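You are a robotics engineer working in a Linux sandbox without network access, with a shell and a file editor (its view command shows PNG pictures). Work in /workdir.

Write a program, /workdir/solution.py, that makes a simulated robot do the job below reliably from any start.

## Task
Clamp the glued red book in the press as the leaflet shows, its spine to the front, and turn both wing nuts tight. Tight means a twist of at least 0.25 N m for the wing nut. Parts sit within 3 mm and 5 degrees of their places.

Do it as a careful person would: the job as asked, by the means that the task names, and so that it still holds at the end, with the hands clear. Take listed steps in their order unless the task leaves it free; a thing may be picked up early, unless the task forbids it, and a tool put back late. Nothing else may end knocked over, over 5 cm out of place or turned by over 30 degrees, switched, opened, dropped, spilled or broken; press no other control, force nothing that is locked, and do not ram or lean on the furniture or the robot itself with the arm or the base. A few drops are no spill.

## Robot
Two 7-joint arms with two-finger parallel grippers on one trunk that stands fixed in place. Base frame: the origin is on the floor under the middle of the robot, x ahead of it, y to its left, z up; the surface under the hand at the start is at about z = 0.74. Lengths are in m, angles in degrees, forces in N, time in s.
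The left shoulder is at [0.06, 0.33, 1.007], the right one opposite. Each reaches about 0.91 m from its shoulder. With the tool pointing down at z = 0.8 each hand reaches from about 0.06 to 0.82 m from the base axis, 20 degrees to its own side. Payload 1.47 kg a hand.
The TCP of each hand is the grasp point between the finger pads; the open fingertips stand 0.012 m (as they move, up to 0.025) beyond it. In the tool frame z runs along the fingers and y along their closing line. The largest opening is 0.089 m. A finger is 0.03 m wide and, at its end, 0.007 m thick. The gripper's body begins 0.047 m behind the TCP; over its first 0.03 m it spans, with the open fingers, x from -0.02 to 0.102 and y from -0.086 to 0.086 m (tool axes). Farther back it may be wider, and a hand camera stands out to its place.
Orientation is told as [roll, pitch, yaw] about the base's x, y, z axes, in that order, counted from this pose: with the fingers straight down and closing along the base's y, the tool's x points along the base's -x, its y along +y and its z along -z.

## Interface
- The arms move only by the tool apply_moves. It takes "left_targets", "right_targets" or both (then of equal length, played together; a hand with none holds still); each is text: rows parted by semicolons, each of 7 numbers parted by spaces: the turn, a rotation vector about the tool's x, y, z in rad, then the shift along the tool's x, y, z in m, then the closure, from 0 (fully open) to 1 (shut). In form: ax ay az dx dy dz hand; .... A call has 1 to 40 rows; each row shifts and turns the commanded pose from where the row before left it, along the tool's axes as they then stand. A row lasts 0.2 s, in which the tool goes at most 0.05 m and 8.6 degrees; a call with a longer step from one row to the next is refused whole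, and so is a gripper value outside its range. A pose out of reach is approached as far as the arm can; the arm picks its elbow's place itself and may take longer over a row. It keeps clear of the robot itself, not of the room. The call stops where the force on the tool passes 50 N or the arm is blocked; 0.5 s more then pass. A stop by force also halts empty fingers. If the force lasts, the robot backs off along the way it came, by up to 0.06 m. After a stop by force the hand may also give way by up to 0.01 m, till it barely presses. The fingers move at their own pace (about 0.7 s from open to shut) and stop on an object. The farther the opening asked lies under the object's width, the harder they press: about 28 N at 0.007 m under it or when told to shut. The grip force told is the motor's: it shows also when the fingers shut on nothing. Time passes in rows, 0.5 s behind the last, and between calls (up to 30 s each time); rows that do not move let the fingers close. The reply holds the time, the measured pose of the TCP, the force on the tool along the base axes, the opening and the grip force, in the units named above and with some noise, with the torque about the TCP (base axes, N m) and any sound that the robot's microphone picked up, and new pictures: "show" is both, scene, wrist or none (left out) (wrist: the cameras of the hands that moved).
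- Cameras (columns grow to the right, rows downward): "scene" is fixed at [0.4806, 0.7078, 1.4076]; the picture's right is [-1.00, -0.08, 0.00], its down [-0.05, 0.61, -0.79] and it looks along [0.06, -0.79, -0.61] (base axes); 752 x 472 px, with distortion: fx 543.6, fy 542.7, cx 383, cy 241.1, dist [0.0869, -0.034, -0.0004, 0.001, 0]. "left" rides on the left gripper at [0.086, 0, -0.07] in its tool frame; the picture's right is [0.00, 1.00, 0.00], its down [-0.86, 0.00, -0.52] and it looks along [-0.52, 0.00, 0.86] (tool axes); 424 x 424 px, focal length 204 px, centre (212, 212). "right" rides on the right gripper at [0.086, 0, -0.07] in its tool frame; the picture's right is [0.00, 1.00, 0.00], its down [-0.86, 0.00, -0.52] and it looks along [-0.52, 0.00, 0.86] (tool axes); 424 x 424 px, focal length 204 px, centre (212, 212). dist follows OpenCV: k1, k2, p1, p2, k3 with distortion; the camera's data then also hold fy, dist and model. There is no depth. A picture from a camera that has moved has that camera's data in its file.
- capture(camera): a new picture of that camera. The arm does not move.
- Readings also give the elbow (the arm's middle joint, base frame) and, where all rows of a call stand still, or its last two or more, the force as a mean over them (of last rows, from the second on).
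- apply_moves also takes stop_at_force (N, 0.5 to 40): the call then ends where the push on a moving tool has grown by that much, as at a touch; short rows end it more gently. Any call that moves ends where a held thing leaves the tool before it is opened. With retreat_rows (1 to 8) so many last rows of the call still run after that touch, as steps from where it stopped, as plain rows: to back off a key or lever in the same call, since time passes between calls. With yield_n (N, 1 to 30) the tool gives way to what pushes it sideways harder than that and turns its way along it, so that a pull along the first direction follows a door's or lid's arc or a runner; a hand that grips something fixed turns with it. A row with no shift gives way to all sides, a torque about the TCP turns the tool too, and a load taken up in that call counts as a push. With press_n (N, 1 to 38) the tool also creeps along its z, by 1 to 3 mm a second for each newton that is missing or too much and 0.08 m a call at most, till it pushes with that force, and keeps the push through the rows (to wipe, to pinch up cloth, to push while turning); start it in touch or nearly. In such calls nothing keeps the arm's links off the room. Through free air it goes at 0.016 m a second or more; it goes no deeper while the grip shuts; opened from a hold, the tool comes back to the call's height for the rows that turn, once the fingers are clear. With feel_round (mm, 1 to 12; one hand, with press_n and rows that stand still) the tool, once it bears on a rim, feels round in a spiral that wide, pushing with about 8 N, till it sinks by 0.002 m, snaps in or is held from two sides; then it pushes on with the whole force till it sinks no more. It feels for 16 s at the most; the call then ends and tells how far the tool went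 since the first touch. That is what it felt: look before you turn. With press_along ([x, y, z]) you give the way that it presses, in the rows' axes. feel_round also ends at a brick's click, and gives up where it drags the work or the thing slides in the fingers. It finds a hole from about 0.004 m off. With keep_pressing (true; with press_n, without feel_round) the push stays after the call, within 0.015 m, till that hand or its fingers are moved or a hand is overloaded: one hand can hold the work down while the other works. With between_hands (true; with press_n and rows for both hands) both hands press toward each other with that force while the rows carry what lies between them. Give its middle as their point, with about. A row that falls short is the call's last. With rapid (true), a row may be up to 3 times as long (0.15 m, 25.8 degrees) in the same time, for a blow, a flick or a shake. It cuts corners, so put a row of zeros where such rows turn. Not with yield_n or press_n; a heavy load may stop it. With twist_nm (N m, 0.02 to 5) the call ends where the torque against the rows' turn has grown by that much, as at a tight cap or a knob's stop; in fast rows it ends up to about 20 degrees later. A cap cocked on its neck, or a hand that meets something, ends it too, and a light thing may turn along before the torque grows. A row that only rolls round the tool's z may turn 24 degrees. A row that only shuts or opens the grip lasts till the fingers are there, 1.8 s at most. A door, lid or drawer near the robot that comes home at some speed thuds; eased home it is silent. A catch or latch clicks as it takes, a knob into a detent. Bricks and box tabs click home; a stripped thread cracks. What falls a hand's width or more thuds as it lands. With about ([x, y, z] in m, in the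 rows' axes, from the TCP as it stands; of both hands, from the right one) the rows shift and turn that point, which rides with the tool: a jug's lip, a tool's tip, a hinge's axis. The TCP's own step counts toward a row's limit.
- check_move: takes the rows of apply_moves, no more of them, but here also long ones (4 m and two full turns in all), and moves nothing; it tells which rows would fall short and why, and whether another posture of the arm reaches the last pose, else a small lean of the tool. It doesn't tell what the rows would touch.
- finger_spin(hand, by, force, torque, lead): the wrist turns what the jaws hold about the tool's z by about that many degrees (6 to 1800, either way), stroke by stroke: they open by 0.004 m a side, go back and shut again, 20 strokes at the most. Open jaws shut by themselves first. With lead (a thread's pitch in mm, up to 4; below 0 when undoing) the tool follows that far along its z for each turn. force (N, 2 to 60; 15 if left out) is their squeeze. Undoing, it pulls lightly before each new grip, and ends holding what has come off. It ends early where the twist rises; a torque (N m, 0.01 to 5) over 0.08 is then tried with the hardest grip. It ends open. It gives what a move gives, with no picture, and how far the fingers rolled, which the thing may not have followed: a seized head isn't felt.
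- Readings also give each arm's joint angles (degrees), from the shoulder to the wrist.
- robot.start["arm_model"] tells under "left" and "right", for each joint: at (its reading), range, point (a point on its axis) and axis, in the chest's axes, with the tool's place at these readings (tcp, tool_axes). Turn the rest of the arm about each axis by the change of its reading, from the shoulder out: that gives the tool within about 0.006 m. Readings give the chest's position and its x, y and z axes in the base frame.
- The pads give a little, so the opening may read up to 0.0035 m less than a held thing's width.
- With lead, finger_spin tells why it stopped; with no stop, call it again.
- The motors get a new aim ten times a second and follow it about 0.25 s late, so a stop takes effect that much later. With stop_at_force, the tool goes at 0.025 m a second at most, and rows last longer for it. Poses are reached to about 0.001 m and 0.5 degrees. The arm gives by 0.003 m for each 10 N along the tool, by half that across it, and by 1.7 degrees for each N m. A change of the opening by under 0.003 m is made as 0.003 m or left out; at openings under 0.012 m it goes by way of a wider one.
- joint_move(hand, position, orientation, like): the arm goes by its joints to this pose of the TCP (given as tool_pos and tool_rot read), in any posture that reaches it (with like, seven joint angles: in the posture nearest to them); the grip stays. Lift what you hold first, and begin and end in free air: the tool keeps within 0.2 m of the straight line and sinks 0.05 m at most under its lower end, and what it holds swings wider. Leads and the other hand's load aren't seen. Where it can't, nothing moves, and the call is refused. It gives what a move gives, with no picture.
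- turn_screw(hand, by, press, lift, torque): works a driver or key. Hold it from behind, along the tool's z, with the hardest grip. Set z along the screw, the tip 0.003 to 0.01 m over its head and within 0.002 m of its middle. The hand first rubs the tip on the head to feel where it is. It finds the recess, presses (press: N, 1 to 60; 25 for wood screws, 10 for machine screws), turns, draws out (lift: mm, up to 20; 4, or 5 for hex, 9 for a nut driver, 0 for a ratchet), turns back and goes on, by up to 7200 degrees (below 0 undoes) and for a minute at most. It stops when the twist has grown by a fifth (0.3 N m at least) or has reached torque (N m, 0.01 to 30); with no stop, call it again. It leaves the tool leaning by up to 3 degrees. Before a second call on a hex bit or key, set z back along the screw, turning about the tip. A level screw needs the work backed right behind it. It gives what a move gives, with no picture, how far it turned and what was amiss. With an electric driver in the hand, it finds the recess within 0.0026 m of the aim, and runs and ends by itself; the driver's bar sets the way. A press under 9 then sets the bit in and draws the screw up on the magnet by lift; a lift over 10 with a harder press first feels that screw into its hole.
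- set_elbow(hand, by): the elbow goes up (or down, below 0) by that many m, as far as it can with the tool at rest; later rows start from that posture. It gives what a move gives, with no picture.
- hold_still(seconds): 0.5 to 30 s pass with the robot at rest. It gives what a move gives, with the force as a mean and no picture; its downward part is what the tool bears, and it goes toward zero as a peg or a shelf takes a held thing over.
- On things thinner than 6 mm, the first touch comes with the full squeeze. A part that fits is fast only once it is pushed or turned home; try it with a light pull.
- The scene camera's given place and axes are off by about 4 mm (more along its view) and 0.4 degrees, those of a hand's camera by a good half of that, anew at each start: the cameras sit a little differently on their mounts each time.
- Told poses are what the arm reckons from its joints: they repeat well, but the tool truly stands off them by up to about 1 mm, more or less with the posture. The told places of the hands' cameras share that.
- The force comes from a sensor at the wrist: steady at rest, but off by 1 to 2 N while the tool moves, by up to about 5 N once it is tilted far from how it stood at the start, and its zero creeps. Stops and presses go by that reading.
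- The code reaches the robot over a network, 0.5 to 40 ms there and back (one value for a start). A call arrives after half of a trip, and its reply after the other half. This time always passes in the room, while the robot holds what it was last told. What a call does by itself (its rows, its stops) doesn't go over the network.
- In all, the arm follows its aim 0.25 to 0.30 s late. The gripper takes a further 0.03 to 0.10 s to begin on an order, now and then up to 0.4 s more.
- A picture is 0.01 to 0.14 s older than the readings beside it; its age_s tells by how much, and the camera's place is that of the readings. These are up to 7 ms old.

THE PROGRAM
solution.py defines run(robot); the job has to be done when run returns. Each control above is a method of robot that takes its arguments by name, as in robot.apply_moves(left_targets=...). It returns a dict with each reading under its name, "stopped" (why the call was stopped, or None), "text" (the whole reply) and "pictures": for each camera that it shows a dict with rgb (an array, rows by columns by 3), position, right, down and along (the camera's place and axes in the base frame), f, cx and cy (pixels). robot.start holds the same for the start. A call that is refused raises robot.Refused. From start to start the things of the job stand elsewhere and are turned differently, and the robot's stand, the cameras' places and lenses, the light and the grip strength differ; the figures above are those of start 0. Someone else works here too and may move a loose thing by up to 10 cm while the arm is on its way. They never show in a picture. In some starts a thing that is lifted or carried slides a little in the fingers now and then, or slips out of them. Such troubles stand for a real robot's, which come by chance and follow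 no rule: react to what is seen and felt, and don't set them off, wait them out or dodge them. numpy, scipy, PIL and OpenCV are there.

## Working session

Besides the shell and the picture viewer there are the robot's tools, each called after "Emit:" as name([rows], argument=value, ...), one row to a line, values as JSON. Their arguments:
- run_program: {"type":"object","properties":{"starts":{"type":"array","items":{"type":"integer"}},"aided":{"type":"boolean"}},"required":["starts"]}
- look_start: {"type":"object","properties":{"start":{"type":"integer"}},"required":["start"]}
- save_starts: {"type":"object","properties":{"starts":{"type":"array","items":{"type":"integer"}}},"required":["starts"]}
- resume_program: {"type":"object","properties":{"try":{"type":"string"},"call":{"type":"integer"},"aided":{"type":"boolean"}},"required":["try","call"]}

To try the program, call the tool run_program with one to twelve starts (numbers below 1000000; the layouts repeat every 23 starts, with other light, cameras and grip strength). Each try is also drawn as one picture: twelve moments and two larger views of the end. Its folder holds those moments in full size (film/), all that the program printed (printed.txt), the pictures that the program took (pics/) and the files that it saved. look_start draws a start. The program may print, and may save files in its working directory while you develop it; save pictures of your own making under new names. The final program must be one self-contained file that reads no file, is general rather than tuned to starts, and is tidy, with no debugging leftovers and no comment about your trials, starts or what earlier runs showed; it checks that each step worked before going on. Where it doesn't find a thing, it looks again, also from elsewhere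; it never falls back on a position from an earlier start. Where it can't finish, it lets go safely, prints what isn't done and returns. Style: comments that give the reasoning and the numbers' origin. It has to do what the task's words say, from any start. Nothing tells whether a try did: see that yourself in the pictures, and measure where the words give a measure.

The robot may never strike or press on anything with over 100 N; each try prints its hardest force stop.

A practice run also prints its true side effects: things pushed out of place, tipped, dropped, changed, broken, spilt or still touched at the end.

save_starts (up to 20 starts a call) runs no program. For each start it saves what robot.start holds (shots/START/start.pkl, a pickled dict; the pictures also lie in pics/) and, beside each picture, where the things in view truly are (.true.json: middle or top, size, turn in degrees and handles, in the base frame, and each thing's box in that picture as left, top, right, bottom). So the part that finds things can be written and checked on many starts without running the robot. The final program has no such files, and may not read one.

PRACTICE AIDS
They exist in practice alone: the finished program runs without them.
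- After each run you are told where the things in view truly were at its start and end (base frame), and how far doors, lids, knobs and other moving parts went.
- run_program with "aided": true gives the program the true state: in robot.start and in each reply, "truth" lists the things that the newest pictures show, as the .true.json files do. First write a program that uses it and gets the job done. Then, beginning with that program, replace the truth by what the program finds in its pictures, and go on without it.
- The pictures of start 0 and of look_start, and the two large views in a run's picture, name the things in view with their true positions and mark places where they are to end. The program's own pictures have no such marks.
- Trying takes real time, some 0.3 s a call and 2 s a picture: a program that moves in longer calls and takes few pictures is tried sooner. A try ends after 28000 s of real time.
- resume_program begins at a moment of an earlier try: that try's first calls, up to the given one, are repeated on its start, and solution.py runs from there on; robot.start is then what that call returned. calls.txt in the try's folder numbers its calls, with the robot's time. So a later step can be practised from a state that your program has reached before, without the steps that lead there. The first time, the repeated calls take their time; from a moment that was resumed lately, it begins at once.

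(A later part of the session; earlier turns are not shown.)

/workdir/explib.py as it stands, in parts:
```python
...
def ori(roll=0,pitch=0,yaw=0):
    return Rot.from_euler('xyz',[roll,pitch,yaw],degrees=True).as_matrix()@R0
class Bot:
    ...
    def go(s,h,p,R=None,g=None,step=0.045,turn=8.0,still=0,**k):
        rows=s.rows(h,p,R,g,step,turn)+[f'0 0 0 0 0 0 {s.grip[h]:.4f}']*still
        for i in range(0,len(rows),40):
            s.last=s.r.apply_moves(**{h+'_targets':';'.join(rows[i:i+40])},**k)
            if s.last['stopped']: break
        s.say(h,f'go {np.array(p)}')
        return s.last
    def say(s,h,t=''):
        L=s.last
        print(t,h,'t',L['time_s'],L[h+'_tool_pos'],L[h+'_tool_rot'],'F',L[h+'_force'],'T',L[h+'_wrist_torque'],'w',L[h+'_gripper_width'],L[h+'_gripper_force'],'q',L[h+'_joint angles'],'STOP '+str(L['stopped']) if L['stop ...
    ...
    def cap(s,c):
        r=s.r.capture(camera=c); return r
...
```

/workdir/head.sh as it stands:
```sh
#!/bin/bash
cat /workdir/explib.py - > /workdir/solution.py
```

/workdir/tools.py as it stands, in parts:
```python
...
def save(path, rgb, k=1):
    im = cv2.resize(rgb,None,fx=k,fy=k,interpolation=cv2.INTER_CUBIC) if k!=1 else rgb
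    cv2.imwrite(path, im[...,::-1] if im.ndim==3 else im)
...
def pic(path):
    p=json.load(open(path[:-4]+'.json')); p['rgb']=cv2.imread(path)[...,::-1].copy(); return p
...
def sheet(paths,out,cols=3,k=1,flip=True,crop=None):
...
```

View /workdir/v/a.png

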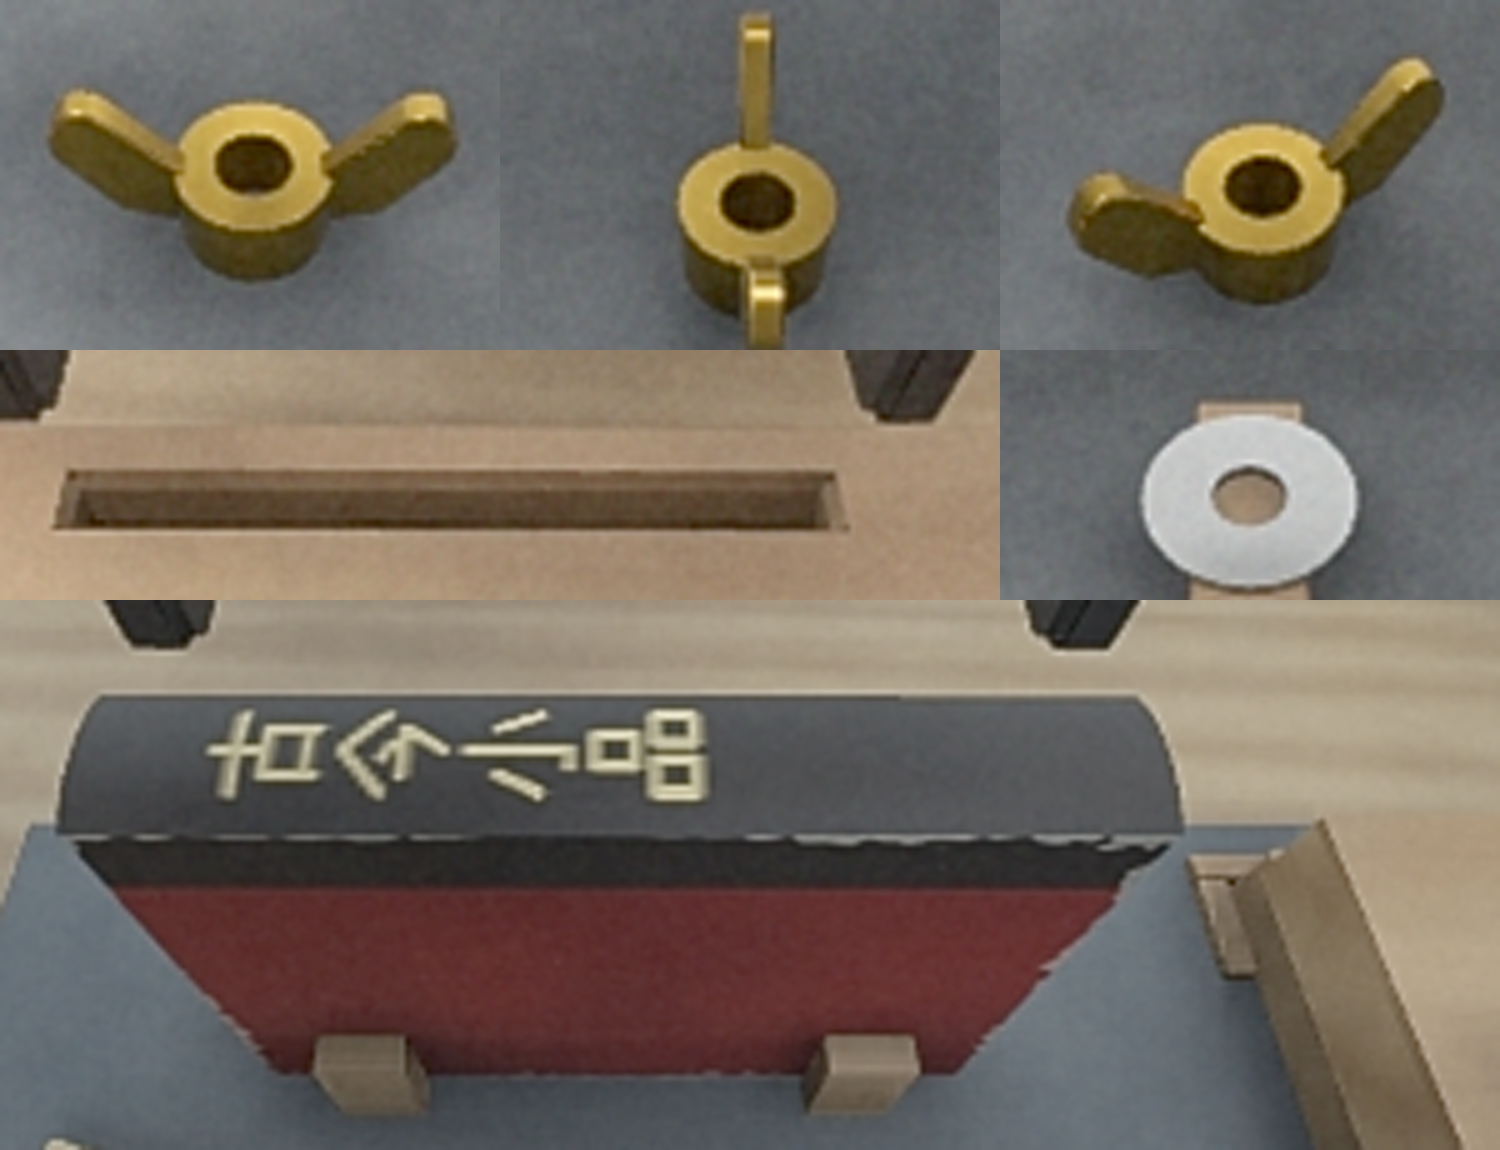

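```bash
cd /workdir; cat > meas.py <<'E'
"""offline measuring: parametric edge model fitted to many pictures"""
from tools import *
from scipy.spatial.transform import Rotation as Rot
from scipy.spatial import cKDTree
from scipy.optimize import least_squares
class V:
    def __init__(s,path):
        p=pic(path); s.name=path; s.h='left' if 'left' in path else 'right'
        s.rgb=p['rgb']; s.o=np.array(p['position']); C=np.array([p['right'],p['down'],p['along']]).T
        u,_,vt=np.linalg.svd(C); s.C=u@vt; s.f=p['f']; s.c=np.array([p['cx'],p['cy']])-.5
        s.im=cv2.GaussianBlur(np.log(s.rgb.astype(np.float32)+40),(0,0),.6)
        m=np.zeros((424,424),np.uint8)
        poly=np.array([(0,0),(424,0),(424,80),(365,110),(335,125),(312,172),(285,172),(279,135),(305,70),(118,70),(145,135),(140,172),(112,172),(88,125),(60,110),(0,80)])
        cv2.fillPoly(m,[poly],1); s.mask=m[::-1,::-1]>0
    def cam(s,cal): return s.o+s.C@cal[:3]*1e-3, s.C@Rot.from_rotvec(np.radians(cal[3:])).as_matrix()
    def proj(s,X,cal):
        o,C=s.cam(cal); c=(X-o)@C
        return c[:,:2]/np.maximum(c[:,2:],1e-3)*s.f+s.c
def Rz(a): return Rot.from_euler('z',a,degrees=True).as_matrix()
class Sh:
    def __init__(s,p=(0,0,0),yaw=0): s.P=[];s.T=[];s.boxes=[];s.cyls=[];s.p=np.array(p,float);s.R=Rz(yaw)
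    def line(s,a,b,n=14):
        a=np.array(a,float)*1e-3;b=np.array(b,float)*1e-3;t=np.linspace(.08,.92,n)[:,None]
        s.P.append(a+(b-a)*t); s.T.append(np.tile((b-a)/np.linalg.norm(b-a),(n,1)))
    def rect(s,x,y,z,n=14):
        for v in x: s.line((v,y[0],z),(v,y[1],z),n)
        for v in y: s.line((x[0],v,z),(x[1],v,z),n)
    def box(s,x,y,z,n=14,edges=True):
        s.boxes.append(np.array([x,y,z],float).T*1e-3)
        if not edges: return
        s.rect(x,y,z[0],n); s.rect(x,y,z[1],n)
        for a in x:
            for b in y: s.line((a,b,z[0]),(a,b,z[1]),5)
    def ring(s,x,y,z,r,n=24):
        a=np.arange(n)*2*np.pi/n
        s.P.append(np.c_[x+r*np.cos(a),y+r*np.sin(a),z+0*a]*1e-3); s.T.append(np.c_[-np.sin(a),np.cos(a),0*a])
    def cyl(s,x,y,z,r,o,n=10):
        o=(o-s.p)@s.R*1e3; d=o[:2]-[x,y]; b=np.arctan2(d[1],d[0]); w=np.arccos(min(1,r/np.linalg.norm(d)))
        for a in (b+w,b-w): s.line((x+r*np.cos(a),y+r*np.sin(a),z[0]),(x+r*np.cos(a),y+r*np.sin(a),z[1]),n)
        s.cyls.append(np.array([x,y,r,*z])*1e-3)
    def world(s): return np.vstack(s.P)@s.R.T+s.p, np.vstack(s.T)@s.R.T
    def hides(s,X,o):
        X=(X-s.p)@s.R;o=(o-s.p)@s.R;d=o-X;hid=np.zeros(len(X),bool);d=np.where(abs(d)<1e-9,1e-9,d)
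        for lo,hi in s.boxes:
            a=(lo+1e-4-X)/d;b=(hi-1e-4-X)/d
            t0=np.minimum(a,b).max(1);t1=np.maximum(a,b).min(1); hid|=(t0<t1)&(t1>0)&(t0<1)
        for x,y,r,z0,z1 in s.cyls:
            e=X[:,:2]-[x,y];A=(d[:,:2]**2).sum(1);B=(e*d[:,:2]).sum(1);D=B*B-A*((e*e).sum(1)-(r-1e-4)**2)
            q=np.sqrt(np.maximum(D,0));a=(z0+1e-4-X[:,2])/d[:,2];b=(z1-1e-4-X[:,2])/d[:,2]
            t0=np.maximum((-B-q)/A,np.minimum(a,b));t1=np.minimum((-B+q)/A,np.maximum(a,b)); hid|=(D>0)&(t0<t1)&(t1>0)&(t0<1)
        return hid
def pts(shapes):
    w=[s.world() for s in shapes if s.P]; return np.vstack([a for a,b in w]),np.vstack([b for a,b in w])
def match(v,shapes,cal,rng):
    X,T=pts(shapes);o,C=v.cam(cal);u=v.proj(X,cal);t=v.proj(X+T*1e-4,cal)-u
    L=np.linalg.norm(t,axis=1)+1e-12;t/=L[:,None];n=t[:,::-1]*[1,-1]
    ok=(u>6).all(1)&(u<417).all(1)&((X-o)@C[:,2]>.03)
    for s in shapes: ok&=~s.hides(X,o)
    ui=np.clip(u.round().astype(int),0,423); ok&=~v.mask[ui[:,1],ui[:,0]]
    i=np.where(ok)[0]
    if not len(i): return i,u[i],n[i],u[i]
    k=np.arange(-rng-1,rng+1.01,.5)
    G=u[i,None,None]+k[None,:,None,None]*n[i,None,None]+np.array([-1,0,1])[None,None,:,None]*t[i,None,None]
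    G=G.astype(np.float32).reshape(len(i),-1,2)
    prof=cv2.remap(v.im,G[...,0],G[...,1],cv2.INTER_CUBIC).reshape(len(i),len(k),3,3).mean(2)
    g=np.linalg.norm(prof[:,2:]-prof[:,:-2],axis=2);kk=k[1:-1]
    pk=(g[:,1:-1]>=g[:,2:])&(g[:,1:-1]>g[:,:-2])
    sc=np.where(pk,np.sqrt(g[:,1:-1])*np.exp(-.5*(kk[1:-1]/(rng*.6))**2),0);j=sc.argmax(1)+1;r=np.arange(len(i))
    a,b,c=g[r,j-1],g[r,j],g[r,j+1];off=kk[j]+.25*(a-c)/np.minimum(a-2*b+c,-1e-9)
    good=(sc.max(1)>0)&(b>.04)
    return i[good],(u[i]+off[:,None]*n[i])[good],n[i][good],u[i]
def fit(views,model,par,free,cals,freecal=True,rngs=(6,4,3,2,2,1.5)):
    hs=sorted(cals) if freecal else []
    def un(x):
        p=dict(par);p.update(zip(free,x));c=dict(cals)
        for k,h in enumerate(hs): c[h]=x[len(free)+6*k:len(free)+6*k+6]
        return p,c
    x=np.r_[[par[k] for k in free],*[cals[h] for h in hs]];x0=x.copy()
    for rng in rngs:
        p,c=un(x);M=[match(v,model(p,v.cam(c[v.h])[0]),c[v.h],rng) for v in views]
        def res(x):
            p,c=un(x)
            return np.concatenate([((v.proj(pts(model(p,v.cam(c[v.h])[0]))[0][m[0]],c[v.h])-m[1])*m[2]).sum(1) for v,m in zip(views,M)]+[(x-x0)*.02])
        r=res(x);J=np.array([(res(x+e*1e-3)-r)/1e-3 for e in np.eye(len(x))]).T;d=0*x
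        for _ in range(8):
            w=1/(1+((r+J@d)/(rng/5))**2);H=J.T@(J*w[:,None]);d=-np.linalg.solve(H,J.T@(w*r))
        x=x+d;r=r+J@d
    p,c=un(x);sd=np.sqrt(np.diag(np.linalg.inv(H)))*.3
    print('n',len(r),'median',np.median(abs(r)).round(3),' '.join(f'{k}={p[k]:.2f}({s:.2f})' for k,s in zip(free,sd)));print(c)
    return p,c
def draw(v,model,p,c,k=3):
    im=cv2.resize(v.rgb,None,fx=k,fy=k,interpolation=cv2.INTER_CUBIC)
    m=match(v,model(p,v.cam(c[v.h])[0]),c[v.h],2)
    for u in m[3]: cv2.circle(im,tuple(((u+.5)*k-.5).round().astype(int)),1,(0,255,0),-1)
    return im[::-1,::-1].copy()
E
cat > m1.py <<'E'
from meas import *
views=[V(f) for f in sorted(glob.glob('runs/005_start1/pics/*.png'))[3:]]
def model(p,o):
    b=Sh((.635,.015,.749));zt=p['zt']
    b.box((p['x0'],p['x1']),(-125,125),(p['zb'],zt),24)
    b.rect((p['s0'],p['s1']),(-p['sl'],p['sl']),zt)
    for s in (-1,1):
        b.box((-75,75),sorted((s*p['f0'],s*p['f1'])),(0,p['zb']),8)
        b.cyl(p['rx'],s*p['ry'],(zt,125),p['rr'],o)
    c=Sh((.665,-.265,.749)); c.box((-19,19),(-125,125),(0,22))
    for s in (-1,1): c.ring(0,s*p['hy'],22,p['hr'],12)
    out=[b,c]
    for y in (-.205,-.305):
        w=Sh((.578,y,.749)); w.ring(p['wx'],0,p['wz'],p['wr']); w.ring(p['wx'],0,p['wz'],p['wi'],12); w.cyls.append(np.array([0,0,15,8,p['wz']])*1e-3)
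        w.box((-p['sx'],p['sx']),(-p['sy'],p['sy']),(0,8),4); out.append(w)
    k=Sh((.58,.015,.74)); k.box((-150,150),(-420,420),(0,9),30); out.append(k)
    q=Sh((.579+p['px']*1e-3,.339+p['py']*1e-3,.749),p['pa']); q.box((-80,80),(-47,47),(0,p['pt'])); q.box((-p['bl'],p['bl']),(-p['bw'],p['bw']),(p['pt'],26)); out.append(q)
    f=Sh((.458,.285,.749)); f.box((-4,4),(-60,60),(0,32)); out.append(f)
    for sx in (-1,1):
        for sy in (-1,1): f.box(sorted((sx*p['g0'],sx*p['g1'])),sorted((sy*p['g2'],sy*p['g3'])),(0,p['gz']),4)
    k=Sh((.675,.285,.749)); k.box((-12,12),(-76,76),(0,p['kz'])); out.append(k)
    for sx in (-1,1):
        for sy in (-1,1): k.box(sorted((sx*p['k0'],sx*p['k1'])),sorted((sy*p['k2'],sy*p['k3'])),(0,p['k4']),4)
    n=Sh((.478+p['nx']*1e-3,-.205+p['ny']*1e-3,.749),116); n.cyl(0,0,(0,p['nh']),p['nr'],o,4); n.ring(0,0,p['nh'],p['nr']); n.ring(0,0,0,p['nr']); n.ring(0,0,p['nh'],p['ni'],12); out.append(n)
    return out
par=dict(zt=40,zb=20,x0=-47,x1=68,s0=45,s1=57,sl=63,f0=90,f1=120,rx=0,ry=105,rr=5,hy=105,hr=5.5,wx=0,wz=10,wr=15,wi=5.3,sx=22,sy=7,px=0,py=0,pa=-107,pt=10,bl=65,bw=18,g0=5,g1=13,g2=25,g3=41,gz=14,kz=104,k0=13,k1=23,k2=37,k3=53,k4=30,nx=0,ny=0,nh=14,nr=10,ni=5)
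cals={'left':np.zeros(6),'right':np.zeros(6)}
par,cals=fit(views,model,par,['zt','zb'],cals,rngs=(6,4,3))
par,cals=fit(views,model,par,list(par),cals,rngs=(6,4,3,2,1.5))
pickle.dump((par,cals),open('m1.pkl','wb'))
N={v.name.split('/')[-1][:3]:v for v in views}
save('v/a.png',np.vstack([np.hstack([draw(N[n],model,par,cals,2)[120:] for n in r]) for r in (['027','036'],['044','051'])]))
E
time python m1.py
```

```text
n 10048 median 0.489 zt=46.19(0.02) zb=21.66(0.03)
{'left': array([ 1.1417, -0.3528, -2.8559,  0.1763, -0.0499,  0.0525]), 'right': array([-0.1742, -0.5881, -5.5597,  0.1697, -0.1391, -0.0662])}
n 10395 median 0.264 zt=46.43(0.02) zb=22.06(0.03) x0=-45.35(0.02) x1=67.77(0.05) s0=46.88(0.05) s1=58.47(0.05) sl=61.73(0.03) f0=91.04(0.05) f1=119.08(0.04) rx=1.02(0.03) ry=104.75(0.03) rr=4.03(0.02) hy=105.09(0.05) hr=5.33(0.03) wx=-0.23(0.03) wz=10.66(0.03) wr=15.17(0.02) wi=5.20(0.02) sx=19.85(0.02) sy=7.70(0.02) px=0.05(0.02) py=0.14(0.02) pa=-107.01(0.02) pt=9.98(0.04) bl=64.80(0.03) bw=17.59(0.02) g0=4.81(0.03) g1=12.30(0.02) g2=26.34(0.03) g3=43.84(0.03) gz=9.83(0.08) kz=105.35(0.04) k0=13.24(0.06) k1=20.71(0.04) k2=41.14(0.03) k3=58.89(0.04) k4=30.10(0.05) nx=-0.36(0.02) ny=-0.03(0.02) nh=13.01(0.05) nr=10.48(0.02) ni=5.00(0.03)
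{'left': array([ 1.5769, -0.3672, -3.1345,  0.1076, -0.1372,  0.0405]), 'right': array([-0.5382, -1.1271, -6.1084,  0.0411, -0.0497, -0.0686])}
real	0m45.513s
user	0m45.360s
sys	0m0.281s
```

View /workdir/v/a.png

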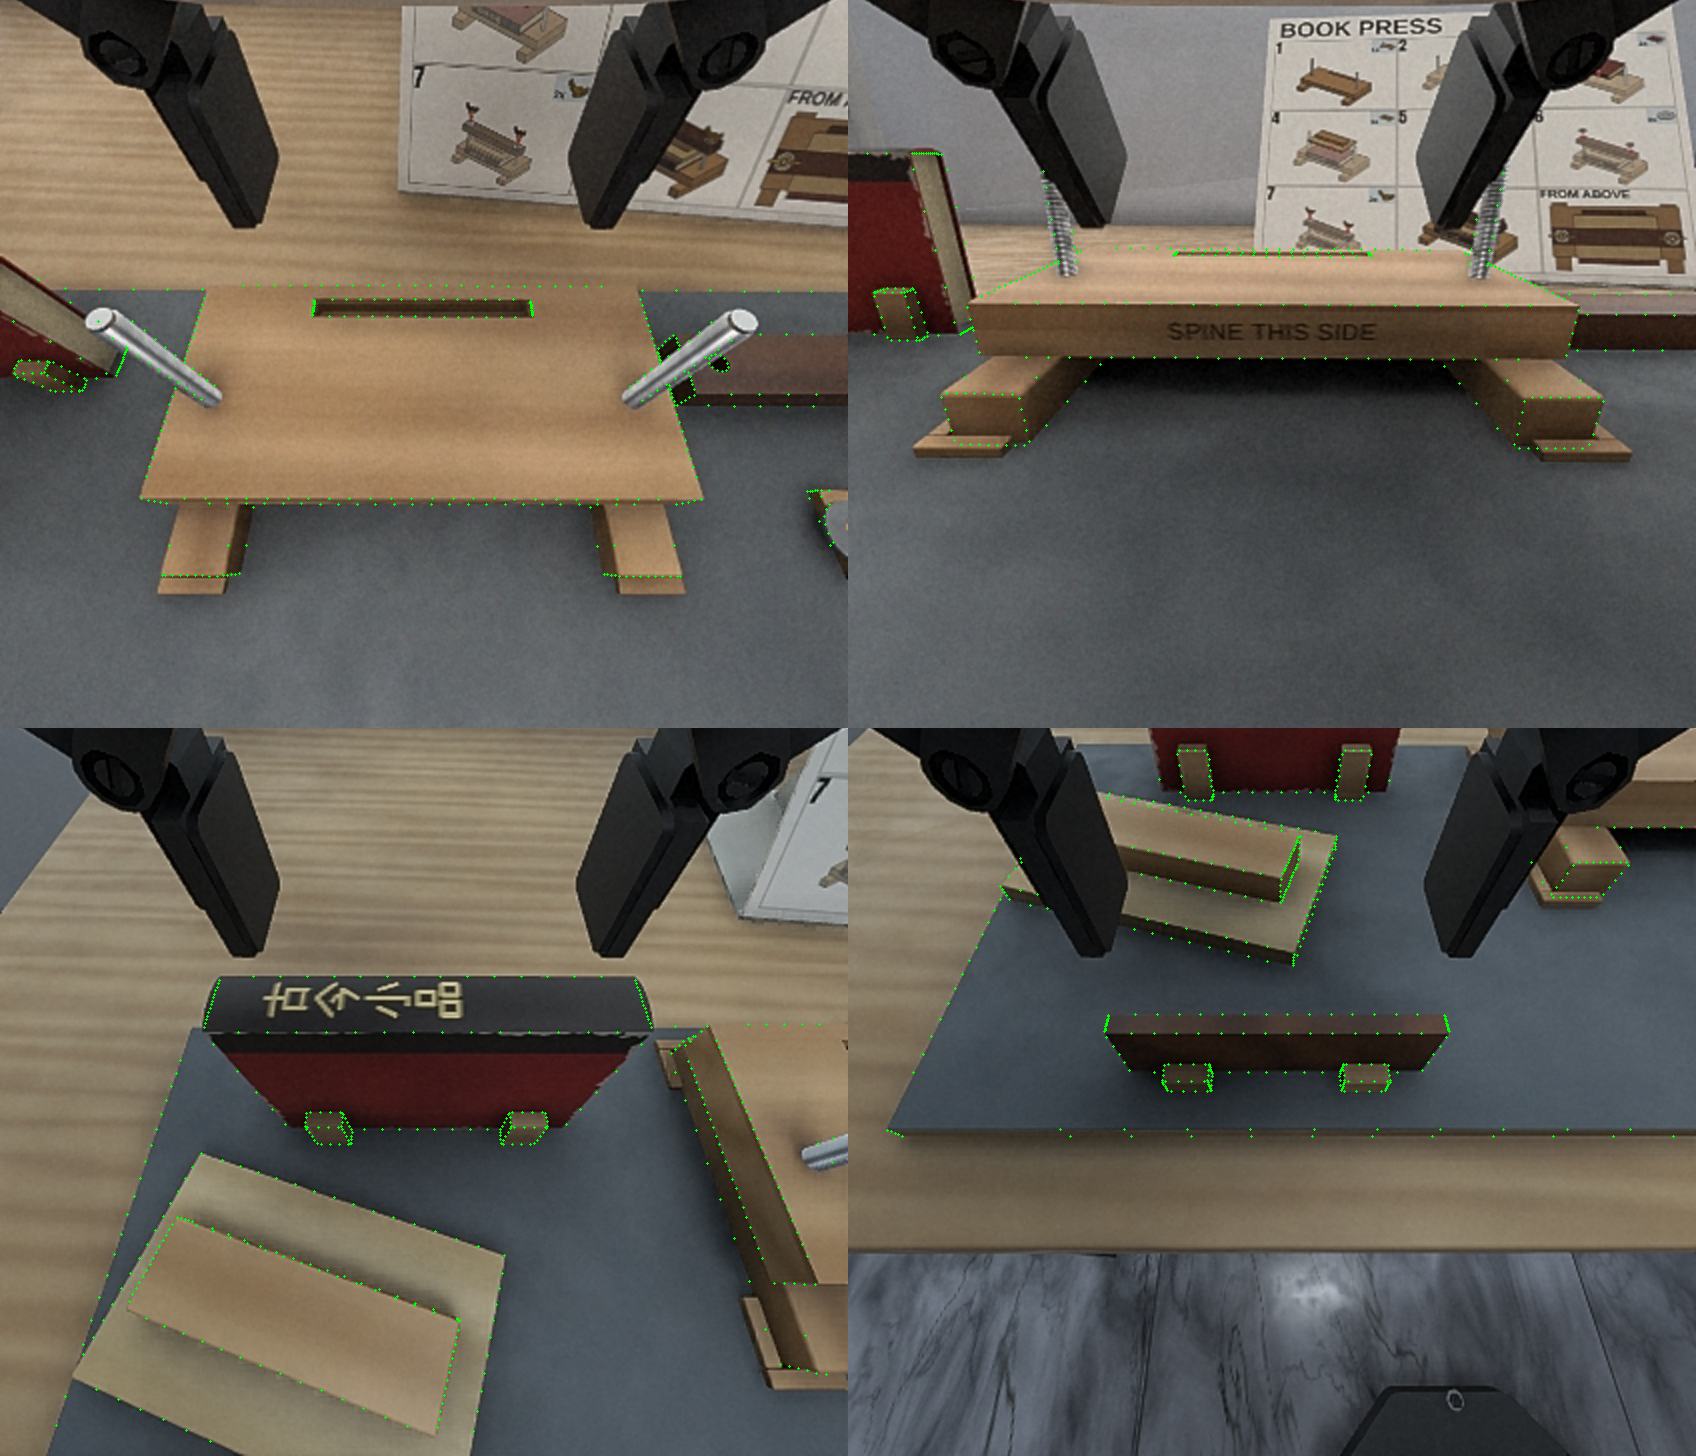

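```bash
cd /workdir
./head.sh <<'E'
import time
def run(robot):
    b=Bot(robot)
    h='right'
    def mv(t,**k):
        b.last=robot.apply_moves(right_targets=t,**k); b.say(h,t[:30])
    mv('0 0 0 0 0 0 0')
    mv(';'.join(['0 0 0 0 0.02 0.04 0']*4))
    mv('0 0 0 0 0 0 0')
    mv('0 0 0 0 0 0 0')
    b.last=robot.hold_still(seconds=1); b.say(h,'hold')
    mv('0 0 0 0.001 0 0 0')
    mv('0 0 0 0.0003 0 0 0')
    mv('0 0 0 0.0003 0 0 0')
    mv('0 0 0 -0.0016 0 0 0')
    mv('0 0 -0.14 0.04 0 0 0')
    mv('0 0 0 0 0 0 0')
    mv('0 0 0.14 0 0 0 0')
    mv('0 0 0 0 0 0 0')
    for g in (.1,.2,.3,.4,.5,.6,.7,.8,.9,1):
        mv(f'0 0 0 0 0 0 {g}'); b.cap(h)
    b.grip[h]=1
    b.go(h,[.5,0,.775],ori())
    mv(';'.join(['0 0 0 0 0 0.001 1']*15),stop_at_force=3)
    print(b.last['text'])
    mv('0 0 0 0 0 0 1')
    mv('0 0 0 0 0 0 1;0 0 0 0 0 0 1;0 0 0 0 0 0 1')
    mv('0 0 0 0 0 0.001 1;0 0 0 0 0 0 1;0 0 0 0 0 0 1')
    mv('0 0 0 0 0 0.001 1;0 0 0 0 0 0 1;0 0 0 0 0 0 1')
    mv('0 0 0 0 0 -0.005 1')
    for g in (.7,.4,0):
        b.go(h,[.5,0,.778],ori(),g=g)
        mv(';'.join([f'0 0 0 0 0 0.001 {g}']*25),stop_at_force=2)
    b.go(h,[.5,0,.79],ori(),g=1)
    mv(';'.join(['0 0 0 0 0 0.005 1']*6),stop_at_force=3)
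    mv('0 0 0 0 0 0 1')
    b.go(h,[.5,0,.85],ori(),g=1)
    print(robot.check_move(right_targets='0 0 0 -0.3 0 0 1'))
    print([m for m in dir(robot) if not m.startswith('_')])
E
```

```text
(no output)
```

Emit:
run_program(starts=[1])

```text
start 1: the program ran to its end; ended at 47 s after 51 calls; force stops 0; side effects: none; picture: runs/006_start1/film.png
truly, at the start (base frame, m): fence strip middle [0.458, 0.285, 0.765], turned -90.0 degrees; glued book middle [0.675, 0.285, 0.803], turned 0.0 degrees; pressing board middle [0.579, 0.339, 0.762], turned -107.0 degrees; cross bar middle [0.665, -0.265, 0.76], turned -90.0 degrees; washer middle [0.578, -0.205, 0.758], turned -90.0 degrees; washer middle [0.578, -0.305, 0.758], turned -90.0 degrees; wing nut middle [0.478, -0.205, 0.762], turned 116.0 degrees; wing nut middle [0.482, -0.362, 0.762], turned -107.0 degrees; press kit board middle [0.58, 0.015, 0.759], turned -90.0 degrees; book press bed middle [0.635, 0.015, 0.814], turned -90.0 degrees
truly, at the end (base frame, m): fence strip middle [0.458, 0.285, 0.765], turned -90.0 degrees; glued book middle [0.675, 0.285, 0.803], turned 0.0 degrees; pressing board middle [0.579, 0.339, 0.762], turned -107.0 degrees; cross bar middle [0.665, -0.265, 0.76], turned -90.0 degrees; washer middle [0.578, -0.205, 0.758], turned -90.0 degrees; washer middle [0.578, -0.305, 0.758], turned -90.0 degrees; wing nut middle [0.478, -0.205, 0.762], turned 116.0 degrees; wing nut middle [0.482, -0.362, 0.762], turned -107.0 degrees; press kit board middle [0.58, 0.015, 0.759], turned -90.0 degrees; book press bed middle [0.635, 0.015, 0.814], turned -90.0 degrees; book press leaflet middle [0.907, -0.182, 0.873], turned -96.0 degrees
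.8, 45.4, -164.1] STOP stopped in row 6 (right hand): the force on the tool changed by as much as was asked; the commanded pose now lies on the row's line, as far along as the tool got
go [0.5   0.    0.778] right t 33.5 [0.4998, -0.0003, 0.778] [0.1, 0.2, -0.3] F [-0.1, -0.3, 0.3] T [0.05, -0.01, 0.0] w 0.0527 0.0 q [71.4, 37.2, -38.4, 107.7, 31.6, 46.2, -163.7] 
0 0 0 0 0 0.001 0.4;0 0 0 0 0  right t 35.9 [0.4998, -0.0003, 0.7712] [0.0, 0.2, -0.3] F [0.2, 0.0, 0.6] T [-0.01, 0.02, 0.0] w 0.0527 0.1 q [70.9, 37.9, -37.7, 107.8, 32.0, 45.4, -163.9] STOP stopped in row 9 (right hand): the force on the tool changed by as much as was asked; the commanded pose now lies on the row's line, as far along as the tool got
go [0.5   0.    0.778] right t 37.2 [0.5005, 0.0001, 0.7783] [0.5, 0.0, 0.2] F [0.1, 0.2, 0.6] T [-0.03, 0.03, 0.0] w 0.0887 0.0 q [70.9, 36.8, -37.8, 108.1, 31.6, 45.5, -164.3] 
0 0 0 0 0 0.001 0;0 0 0 0 0 0. right t 41.6 [0.5003, 0.0005, 0.7612] [0.1, -0.4, 0.2] F [-0.1, -0.2, 0.6] T [-0.01, 0.02, -0.01] w 0.0887 0.0 q [70.1, 38.6, -36.3, 108.2, 32.3, 43.3, -164.5] STOP stopped in row 19 (right hand): the force on the tool changed by as much as was asked; the commanded pose now lies on the row's line, as far along as the tool got
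go [0.5  0.   0.79] right t 42.9 [0.5001, -0.0009, 0.7903] [0.0, 0.1, 0.2] F [0.4, -0.1, 0.2] T [0.01, 0.07, 0.0] w 0.0 21.8 q [70.9, 35.3, -37.9, 107.9, 29.1, 46.9, -162.7] 
0 0 0 0 0 0.005 1;0 0 0 0 0 0. right t 44.6 [0.5005, -0.0005, 0.7732] [0.0, 0.1, 0.2] F [0.0, -0.3, 0.6] T [0.05, -0.01, 0.0] w 0.0 21.9 q [69.4, 37.0, -36.0, 107.9, 30.0, 45.0, -163.2] STOP stopped in row 6 (right hand): the force on the tool changed by as much as was asked; the commanded pose now lies on the row's line, as far along as the tool got
0 0 0 0 0 0 1 right t 45.3 [0.5005, -0.0004, 0.7732] [0.0, 0.1, 0.2] F [0.0, -0.3, 0.7] T [0.05, 0.01, 0.0] w 0.0 22.1 q [69.4, 37.0, -36.0, 107.9, 30.1, 44.9, -163.2] 
go [0.5  0.   0.85] right t 47.1 [0.499, 0.0001, 0.8491] [0.3, 0.0, -0.2] F [0.5, 0.2, 0.4] T [-0.02, 0.07, 0.0] w 0.0 21.7 q [73.1, 28.9, -41.1, 106.7, 23.7, 53.1, -158.8] 
{'stopped': None, 'text': 'right hand would fall short: row 1 (row 1: the arm is stretched; short by 0.101 m and 0.0 degrees; no clear posture reaches the last pose from here)', 'right hand would fall short': 'row 1 (row 1: the arm is stretched; short by 0.101 m and 0.0 degrees; no clear posture reaches the last pose from here)', 'pictures': {}}
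['Refused', 'start']
```

```bash
cd /workdir; cut -c1-135 $(ls -d runs/* | tail -1)/printed.txt | head -26
```

```text
0 0 0 0 0 0 0 right t 0.8 [0.4342, -0.1595, 1.0305] [0.0, 0.0, 0.0] F [-0.1, 0.0, 0.0] T [0.0, -0.02, 0.0] w 0.0887 0.0 q [83.0, -21.8,
0 0 0 0 0.02 0.04 0;0 0 0 0 0. right t 2.3 [0.4339, -0.0793, 0.8702] [-0.1, 0.1, 0.0] F [0.4, 0.1, 0.5] T [-0.02, 0.06, 0.01] w 0.0887 
0 0 0 0 0 0 0 right t 3.0 [0.434, -0.0792, 0.8704] [0.0, 0.1, 0.0] F [0.2, 0.0, 0.3] T [0.0, 0.04, 0.01] w 0.0887 0.1 q [88.4, 6.8, -55
0 0 0 0 0 0 0 right t 3.8 [0.4341, -0.0792, 0.8704] [0.0, 0.1, 0.0] F [0.3, -0.2, 0.5] T [0.02, 0.04, 0.01] w 0.0887 0.1 q [88.4, 6.8, 
hold right t 5.3 [0.4341, -0.0792, 0.8704] [0.0, 0.1, 0.0] F [0.1, -0.2, 0.3] T [0.02, 0.02, 0.0] w 0.0887 0.1 q [88.4, 6.8, -55.2, 129
0 0 0 0.001 0 0 0 right t 6.1 [0.4329, -0.0797, 0.8705] [0.0, 0.0, 0.0] F [0.2, 0.2, 0.3] T [-0.03, 0.03, 0.0] w 0.0887 0.0 q [88.5, 6.
0 0 0 0.0003 0 0 0 right t 6.9 [0.433, -0.0796, 0.8705] [0.0, 0.1, 0.0] F [0.2, 0.1, 0.3] T [-0.02, 0.03, 0.0] w 0.0887 0.0 q [88.5, 6.
0 0 0 0.0003 0 0 0 right t 7.6 [0.433, -0.0796, 0.8705] [0.0, 0.1, 0.0] F [-0.1, -0.1, 0.1] T [0.01, -0.02, 0.0] w 0.0887 0.0 q [88.5, 
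0 0 0 -0.0016 0 0 0 right t 8.4 [0.434, -0.08, 0.8705] [0.0, 0.1, 0.0] F [0.0, 0.1, 0.0] T [-0.01, 0.01, -0.01] w 0.0887 0.0 q [88.3, 6
0 0 -0.14 0.04 0 0 0 right t 9.2 [0.3936, -0.0799, 0.8706] [0.0, 0.0, 8.0] F [0.0, -0.6, -0.2] T [0.08, 0.01, -0.01] w 0.0887 0.1 q [90
0 0 0 0 0 0 0 right t 9.9 [0.3941, -0.0797, 0.8707] [0.0, 0.1, 7.9] F [0.0, -0.3, 0.2] T [0.05, 0.0, 0.0] w 0.0887 0.1 q [90.7, -3.2, -
0 0 0.14 0 0 0 0 right t 10.7 [0.3941, -0.0796, 0.8708] [0.0, 0.1, 0.1] F [0.0, -0.2, 0.0] T [0.03, 0.0, 0.01] w 0.0887 0.0 q [89.9, -3
0 0 0 0 0 0 0 right t 11.4 [0.3941, -0.0796, 0.8708] [0.0, 0.1, 0.2] F [0.0, -0.2, -0.1] T [0.03, 0.01, 0.01] w 0.0887 0.1 q [89.9, -3.
0 0 0 0 0 0 0.1 right t 12.4 [0.3941, -0.0796, 0.8708] [0.0, 0.1, 0.2] F [0.0, -0.3, 0.0] T [0.05, 0.0, 0.01] w 0.08 0.0 q [89.9, -3.2,
0 0 0 0 0 0 0.2 right t 13.4 [0.3941, -0.0796, 0.8708] [0.0, 0.1, 0.2] F [0.0, -0.2, 0.0] T [0.02, 0.01, 0.0] w 0.0707 0.0 q [89.9, -3.
0 0 0 0 0 0 0.3 right t 14.4 [0.3941, -0.0796, 0.8708] [0.0, 0.1, 0.2] F [0.0, -0.2, 0.0] T [0.03, 0.0, 0.0] w 0.062 0.1 q [89.9, -3.2,
0 0 0 0 0 0 0.4 right t 15.4 [0.3941, -0.0796, 0.8708] [0.0, 0.1, 0.2] F [0.0, -0.3, 0.1] T [0.04, 0.0, 0.0] w 0.0527 0.1 q [89.9, -3.2
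0 0 0 0 0 0 0.5 right t 16.4 [0.3941, -0.0796, 0.8708] [0.0, 0.1, 0.2] F [0.2, -0.1, 0.0] T [0.02, 0.03, 0.0] w 0.044 0.1 q [89.9, -3.2
0 0 0 0 0 0 0.6 right t 17.4 [0.3941, -0.0796, 0.8708] [0.0, 0.1, 0.2] F [0.0, -0.2, -0.1] T [0.03, 0.0, 0.0] w 0.036 0.0 q [89.9, -3.2
0 0 0 0 0 0 0.7 right t 18.4 [0.3941, -0.0796, 0.8708] [0.0, 0.1, 0.2] F [0.1, -0.2, 0.0] T [0.04, 0.01, 0.0] w 0.0267 0.0 q [89.9, -3.
0 0 0 0 0 0 0.8 right t 19.4 [0.3941, -0.0796, 0.8708] [0.0, 0.1, 0.2] F [0.1, -0.2, 0.0] T [0.03, 0.0, 0.0] w 0.018 0.0 q [89.9, -3.2,
0 0 0 0 0 0 0.9 right t 20.4 [0.3941, -0.0796, 0.8708] [0.0, 0.1, 0.2] F [-0.1, -0.2, 0.1] T [0.02, -0.01, 0.0] w 0.0081 0.1 q [89.9, -
0 0 0 0 0 0 1 right t 21.4 [0.3941, -0.0796, 0.8708] [0.0, 0.1, 0.2] F [0.0, -0.2, -0.1] T [0.03, -0.01, 0.0] w 0.0 21.1 q [89.9, -3.2,
go [0.5   0.    0.775] right t 22.8 [0.5004, -0.0003, 0.774] [-0.1, 0.3, -0.2] F [0.5, 0.1, 0.5] T [0.0, 0.06, 0.0] w 0.0 21.8 q [71.6,
0 0 0 0 0 0.001 1;0 0 0 0 0 0. right t 24.1 [0.5, -0.0003, 0.7733] [0.0, 0.2, -0.3] F [0.4, 0.0, 0.5] T [0.0, 0.06, 0.0] w 0.0 21.7 q [
time_s: 24.1
```

```bash
cd /workdir; cut -c1-125 runs/006_start1/printed.txt | sed -n '44,58p'; grep -n -i "stopped\|touch" runs/006_start1/printed.txt | head -3 | cut -c1-300; python -c "
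from tools import *
f=sorted(glob.glob('runs/006_start1/pics/*.png'))[3:]
sheet([f[i] for i in [1,4,6,9]],'v/a.png',4,1.,crop=(0,180,424,424))"
```

```text
chest position: [0.0, -0.0001, 1.007]
chest axes: [[1.0, 0.0, 0.0], [0.0, 1.0, 0.0], [0.0, 0.0, 1.0]]
stopped in row 4 (right hand): the force on the tool changed by as much as was asked; the commanded pose now lies on the row'
0 0 0 0 0 0 1 right t 24.9 [0.5, -0.0003, 0.7733] [0.1, 0.2, -0.3] F [0.2, -0.1, 0.4] T [0.02, 0.02, 0.0] w 0.0 21.9 q [71.5,
0 0 0 0 0 0 1;0 0 0 0 0 0 1;0  right t 26.0 [0.5, -0.0003, 0.7733] [0.0, 0.2, -0.3] F [0.4, -0.1, 0.3] T [0.01, 0.06, 0.0] w 
0 0 0 0 0 0.001 1;0 0 0 0 0 0  right t 27.2 [0.5, -0.0003, 0.7733] [0.0, 0.1, -0.3] F [-0.4, -0.3, 2.9] T [-0.04, 0.06, -0.01
0 0 0 0 0 0.001 1;0 0 0 0 0 0  right t 28.4 [0.5, -0.0003, 0.7733] [0.0, 0.1, -0.3] F [-1.5, -0.9, 5.0] T [-0.06, 0.03, -0.01
0 0 0 0 0 -0.005 1 right t 29.1 [0.4999, -0.0007, 0.7761] [0.0, 0.2, -0.3] F [-0.2, 0.3, 0.2] T [-0.06, -0.03, 0.0] w 0.0 22.
go [0.5   0.    0.778] right t 30.4 [0.5001, 0.0004, 0.7781] [-0.2, -0.3, 0.2] F [-0.1, -0.1, 0.6] T [0.01, -0.01, -0.01] w 0
0 0 0 0 0 0.001 0.7;0 0 0 0 0  right t 32.2 [0.5003, 0.0006, 0.7739] [-0.2, -0.2, 0.2] F [-0.2, -0.4, 0.8] T [0.04, -0.03, -0
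go [0.5   0.    0.778] right t 33.5 [0.4998, -0.0003, 0.778] [0.1, 0.2, -0.3] F [-0.1, -0.3, 0.3] T [0.05, -0.01, 0.0] w 0.05
0 0 0 0 0 0.001 0.4;0 0 0 0 0  right t 35.9 [0.4998, -0.0003, 0.7712] [0.0, 0.2, -0.3] F [0.2, 0.0, 0.6] T [-0.01, 0.02, 0.0]
go [0.5   0.    0.778] right t 37.2 [0.5005, 0.0001, 0.7783] [0.5, 0.0, 0.2] F [0.1, 0.2, 0.6] T [-0.03, 0.03, 0.0] w 0.0887 
0 0 0 0 0 0.001 0;0 0 0 0 0 0. right t 41.6 [0.5003, 0.0005, 0.7612] [0.1, -0.4, 0.2] F [-0.1, -0.2, 0.6] T [-0.01, 0.02, -0.
go [0.5  0.   0.79] right t 42.9 [0.5001, -0.0009, 0.7903] [0.0, 0.1, 0.2] F [0.4, -0.1, 0.2] T [0.01, 0.07, 0.0] w 0.0 21.8 
25:0 0 0 0 0 0.001 1;0 0 0 0 0 0. right t 24.1 [0.5, -0.0003, 0.7733] [0.0, 0.2, -0.3] F [0.4, 0.0, 0.5] T [0.0, 0.06, 0.0] w 0.0 21.7 q [71.5, 38.0, -38.5, 107.8, 32.5, 45.8, -164.2] STOP stopped in row 4 (right hand): the force on the tool changed by as much as was asked; the commanded pose now li
46:stopped in row 4 (right hand): the force on the tool changed by as much as was asked; the commanded pose now lies on the row's line, as far along as the tool got
53:0 0 0 0 0 0.001 0.7;0 0 0 0 0  right t 32.2 [0.5003, 0.0006, 0.7739] [-0.2, -0.2, 0.2] F [-0.2, -0.4, 0.8] T [0.04, -0.03, -0.01] w 0.0267 0.0 q [71.5, 37.8, -38.3, 107.8, 31.8, 45.4, -164.1] STOP stopped in row 6 (right hand): the force on the tool changed by as much as was asked; the commanded 
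```

View /workdir/v/a.png

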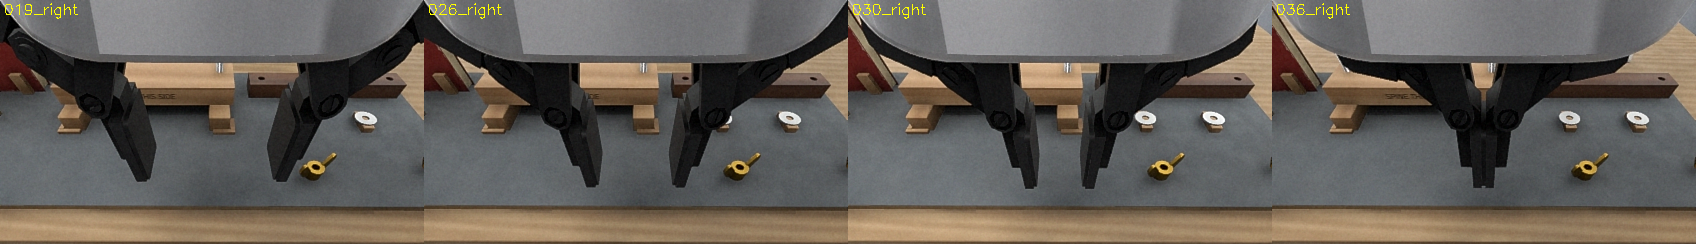

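```bash
cd /workdir
cat > explib.py <<'E'
import numpy as np, re
from scipy.spatial.transform import Rotation as Rot
np.set_printoptions(suppress=True,precision=4,linewidth=160)
R0=np.diag([-1.,1.,-1.])
def rx(a): return Rot.from_euler('x',a,degrees=True).as_matrix()
def ry(a): return Rot.from_euler('y',a,degrees=True).as_matrix()
def rz(a): return Rot.from_euler('z',a,degrees=True).as_matrix()
def ori(roll=0,pitch=0,yaw=0): return rz(yaw)@ry(pitch)@rx(roll)@R0
def tip(w): return np.sqrt(.055**2-(w/2-.0093)**2)-.030
def G(w): return float(np.clip(1-w/.0888,0,1))
class Hand:
    def __init__(s,robot,side):
        s.r=robot;s.h=side;s.read(robot.start);s.p,s.R=s.mp.copy(),s.mR.copy();s.g=G(s.w) if s.gf<5 else 1.;s.quiet=False
    def read(s,L):
        h=s.h;s.L=L;s.mp=np.array(L[h+'_tool_pos']);s.mR=ori(*L[h+'_tool_rot']);s.w=L[h+'_gripper_width'];s.F=np.array(L[h+'_force']);s.T=np.array(L[h+'_wrist_torque']);s.gf=L[h+'_gripper_force'];s.q=L[h+'_joint angles']
    def say(s,t=''):
        L=s.L;h=s.h
        ex=[l[:150] for l in L['text'].split('\n') if not re.match(r'(time_s|left_|right_|chest|\w+ joints allow)',l)]
        print(f'{t:8s}',s.mp,L[h+'_tool_rot'],'F',s.F,'T',s.T,'w',s.w,s.gf,'q4,7',s.q[3],s.q[6],*ex)
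    def play(s,poses,tag='',**k):
        for i in range(0,len(poses),40):
            P=[(s.p,s.R,s.g)]+poses[i:i+40]
            rows=[' '.join(f'{v:.6f}' for v in [*Rot.from_matrix(a[1].T@b[1]).as_rotvec(),*(a[1].T@(b[0]-a[0])),b[2]]) for a,b in zip(P,P[1:])]
            s.read(s.r.apply_moves(**{s.h+'_targets':';'.join(rows)},**k))
            s.p,s.R,s.g=P[-1]
            if s.L['stopped'] or 'press_n' in k or 'yield_n' in k or 'out of reach' in s.L['text']:
                s.p,s.R=s.mp.copy(),s.mR.copy()
                if s.L['stopped']: break
        if not s.quiet: s.say(tag)
        return s.L['stopped']
    def path(s,way,step=.045,turn=8.,start=None):
        p,R,g=start or (s.p,s.R,s.g);out=[]
        for q,Q,*gg in way:
            q=p if q is None else np.array(q,float);Q=R if Q is None else Q;g=gg[0] if gg else g
            rv=Rot.from_matrix(R.T@Q).as_rotvec()
            n=max(1,int(np.ceil(max(np.linalg.norm(q-p)/step,np.degrees(np.linalg.norm(rv))/turn))))
            out+=[(p+(q-p)*i/n,R@Rot.from_rotvec(rv*i/n).as_matrix(),g) for i in range(1,n+1)];p,R=q,Q
        return out
    def go(s,p=None,R=None,g=None,step=.045,turn=8.,still=0,tag='go',**k):
        P=s.path([(p,R,s.g if g is None else g)],step,turn);return s.play(P+P[-1:]*still,tag,**k)
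    def by(s,d,**k): return s.go(s.p+d,**k)
    def trim(s,p,R=None,tol=.00035):
        q=s.quiet;s.quiet=True;R=s.R if R is None else R
        s.go(p,R)
        for _ in range(4):
            if np.linalg.norm(s.mp-p)<tol: break
            s.go(s.p+(p-s.mp))
        s.quiet=q;s.say('trim')
    def grip(s,g): s.go(g=g,tag='grip')
    def roll(s,deg,dz=0,step=20,**k):
        n=int(np.ceil(abs(deg)/step))
        return s.play([(s.p+s.R[:,2]*dz*i/n,s.R@rz(deg*i/n),s.g) for i in range(1,n+1)],'roll',**k)
    def cap(s,c=None,name=None):
        r=s.r.capture(camera=c or s.h)
        if name: print('   truth',[(t['centre'],t['yaw'],t['tilt'],t['foot_top_z']) for t in r.get('truth',[]) if t['name']==name])
        return r
E
./head.sh <<'E'
def run(robot):
    a=Hand(robot,'right')
    # nut at .478,-.205 wings along 116 => tool x along wings: yaw -64
    R=ori(0,0,-64)
    a.go([.478,-.205,.83],R,g=G(.04))
    a.trim(np.array([.478,-.205,.749+.002+tip(.021)]))
    a.grip(1); a.cap(name='wing nut')
    a.by([0,0,.16])
    rod=np.array([.636,.015-.105,.878])
    a.go(rod+[0,0,.05],ori(0,0,0))
    z=.002+tip(.021)
    a.trim(rod+[0,0,z+.003]); a.cap(name='wing nut')
    a.by([0,0,-.012],step=.001,stop_at_force=3)
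    a.cap(name='wing nut')
    for i in range(6):
        a.roll(50,press_n=4)
    a.cap(name='wing nut')
    a.by([0,0,.004],step=.001,stop_at_force=5)
    a.grip(0)
    a.cap(name='wing nut')
    a.by([0,0,.05])
    a.cap(name='wing nut')
E
```

```text
(no output)
```

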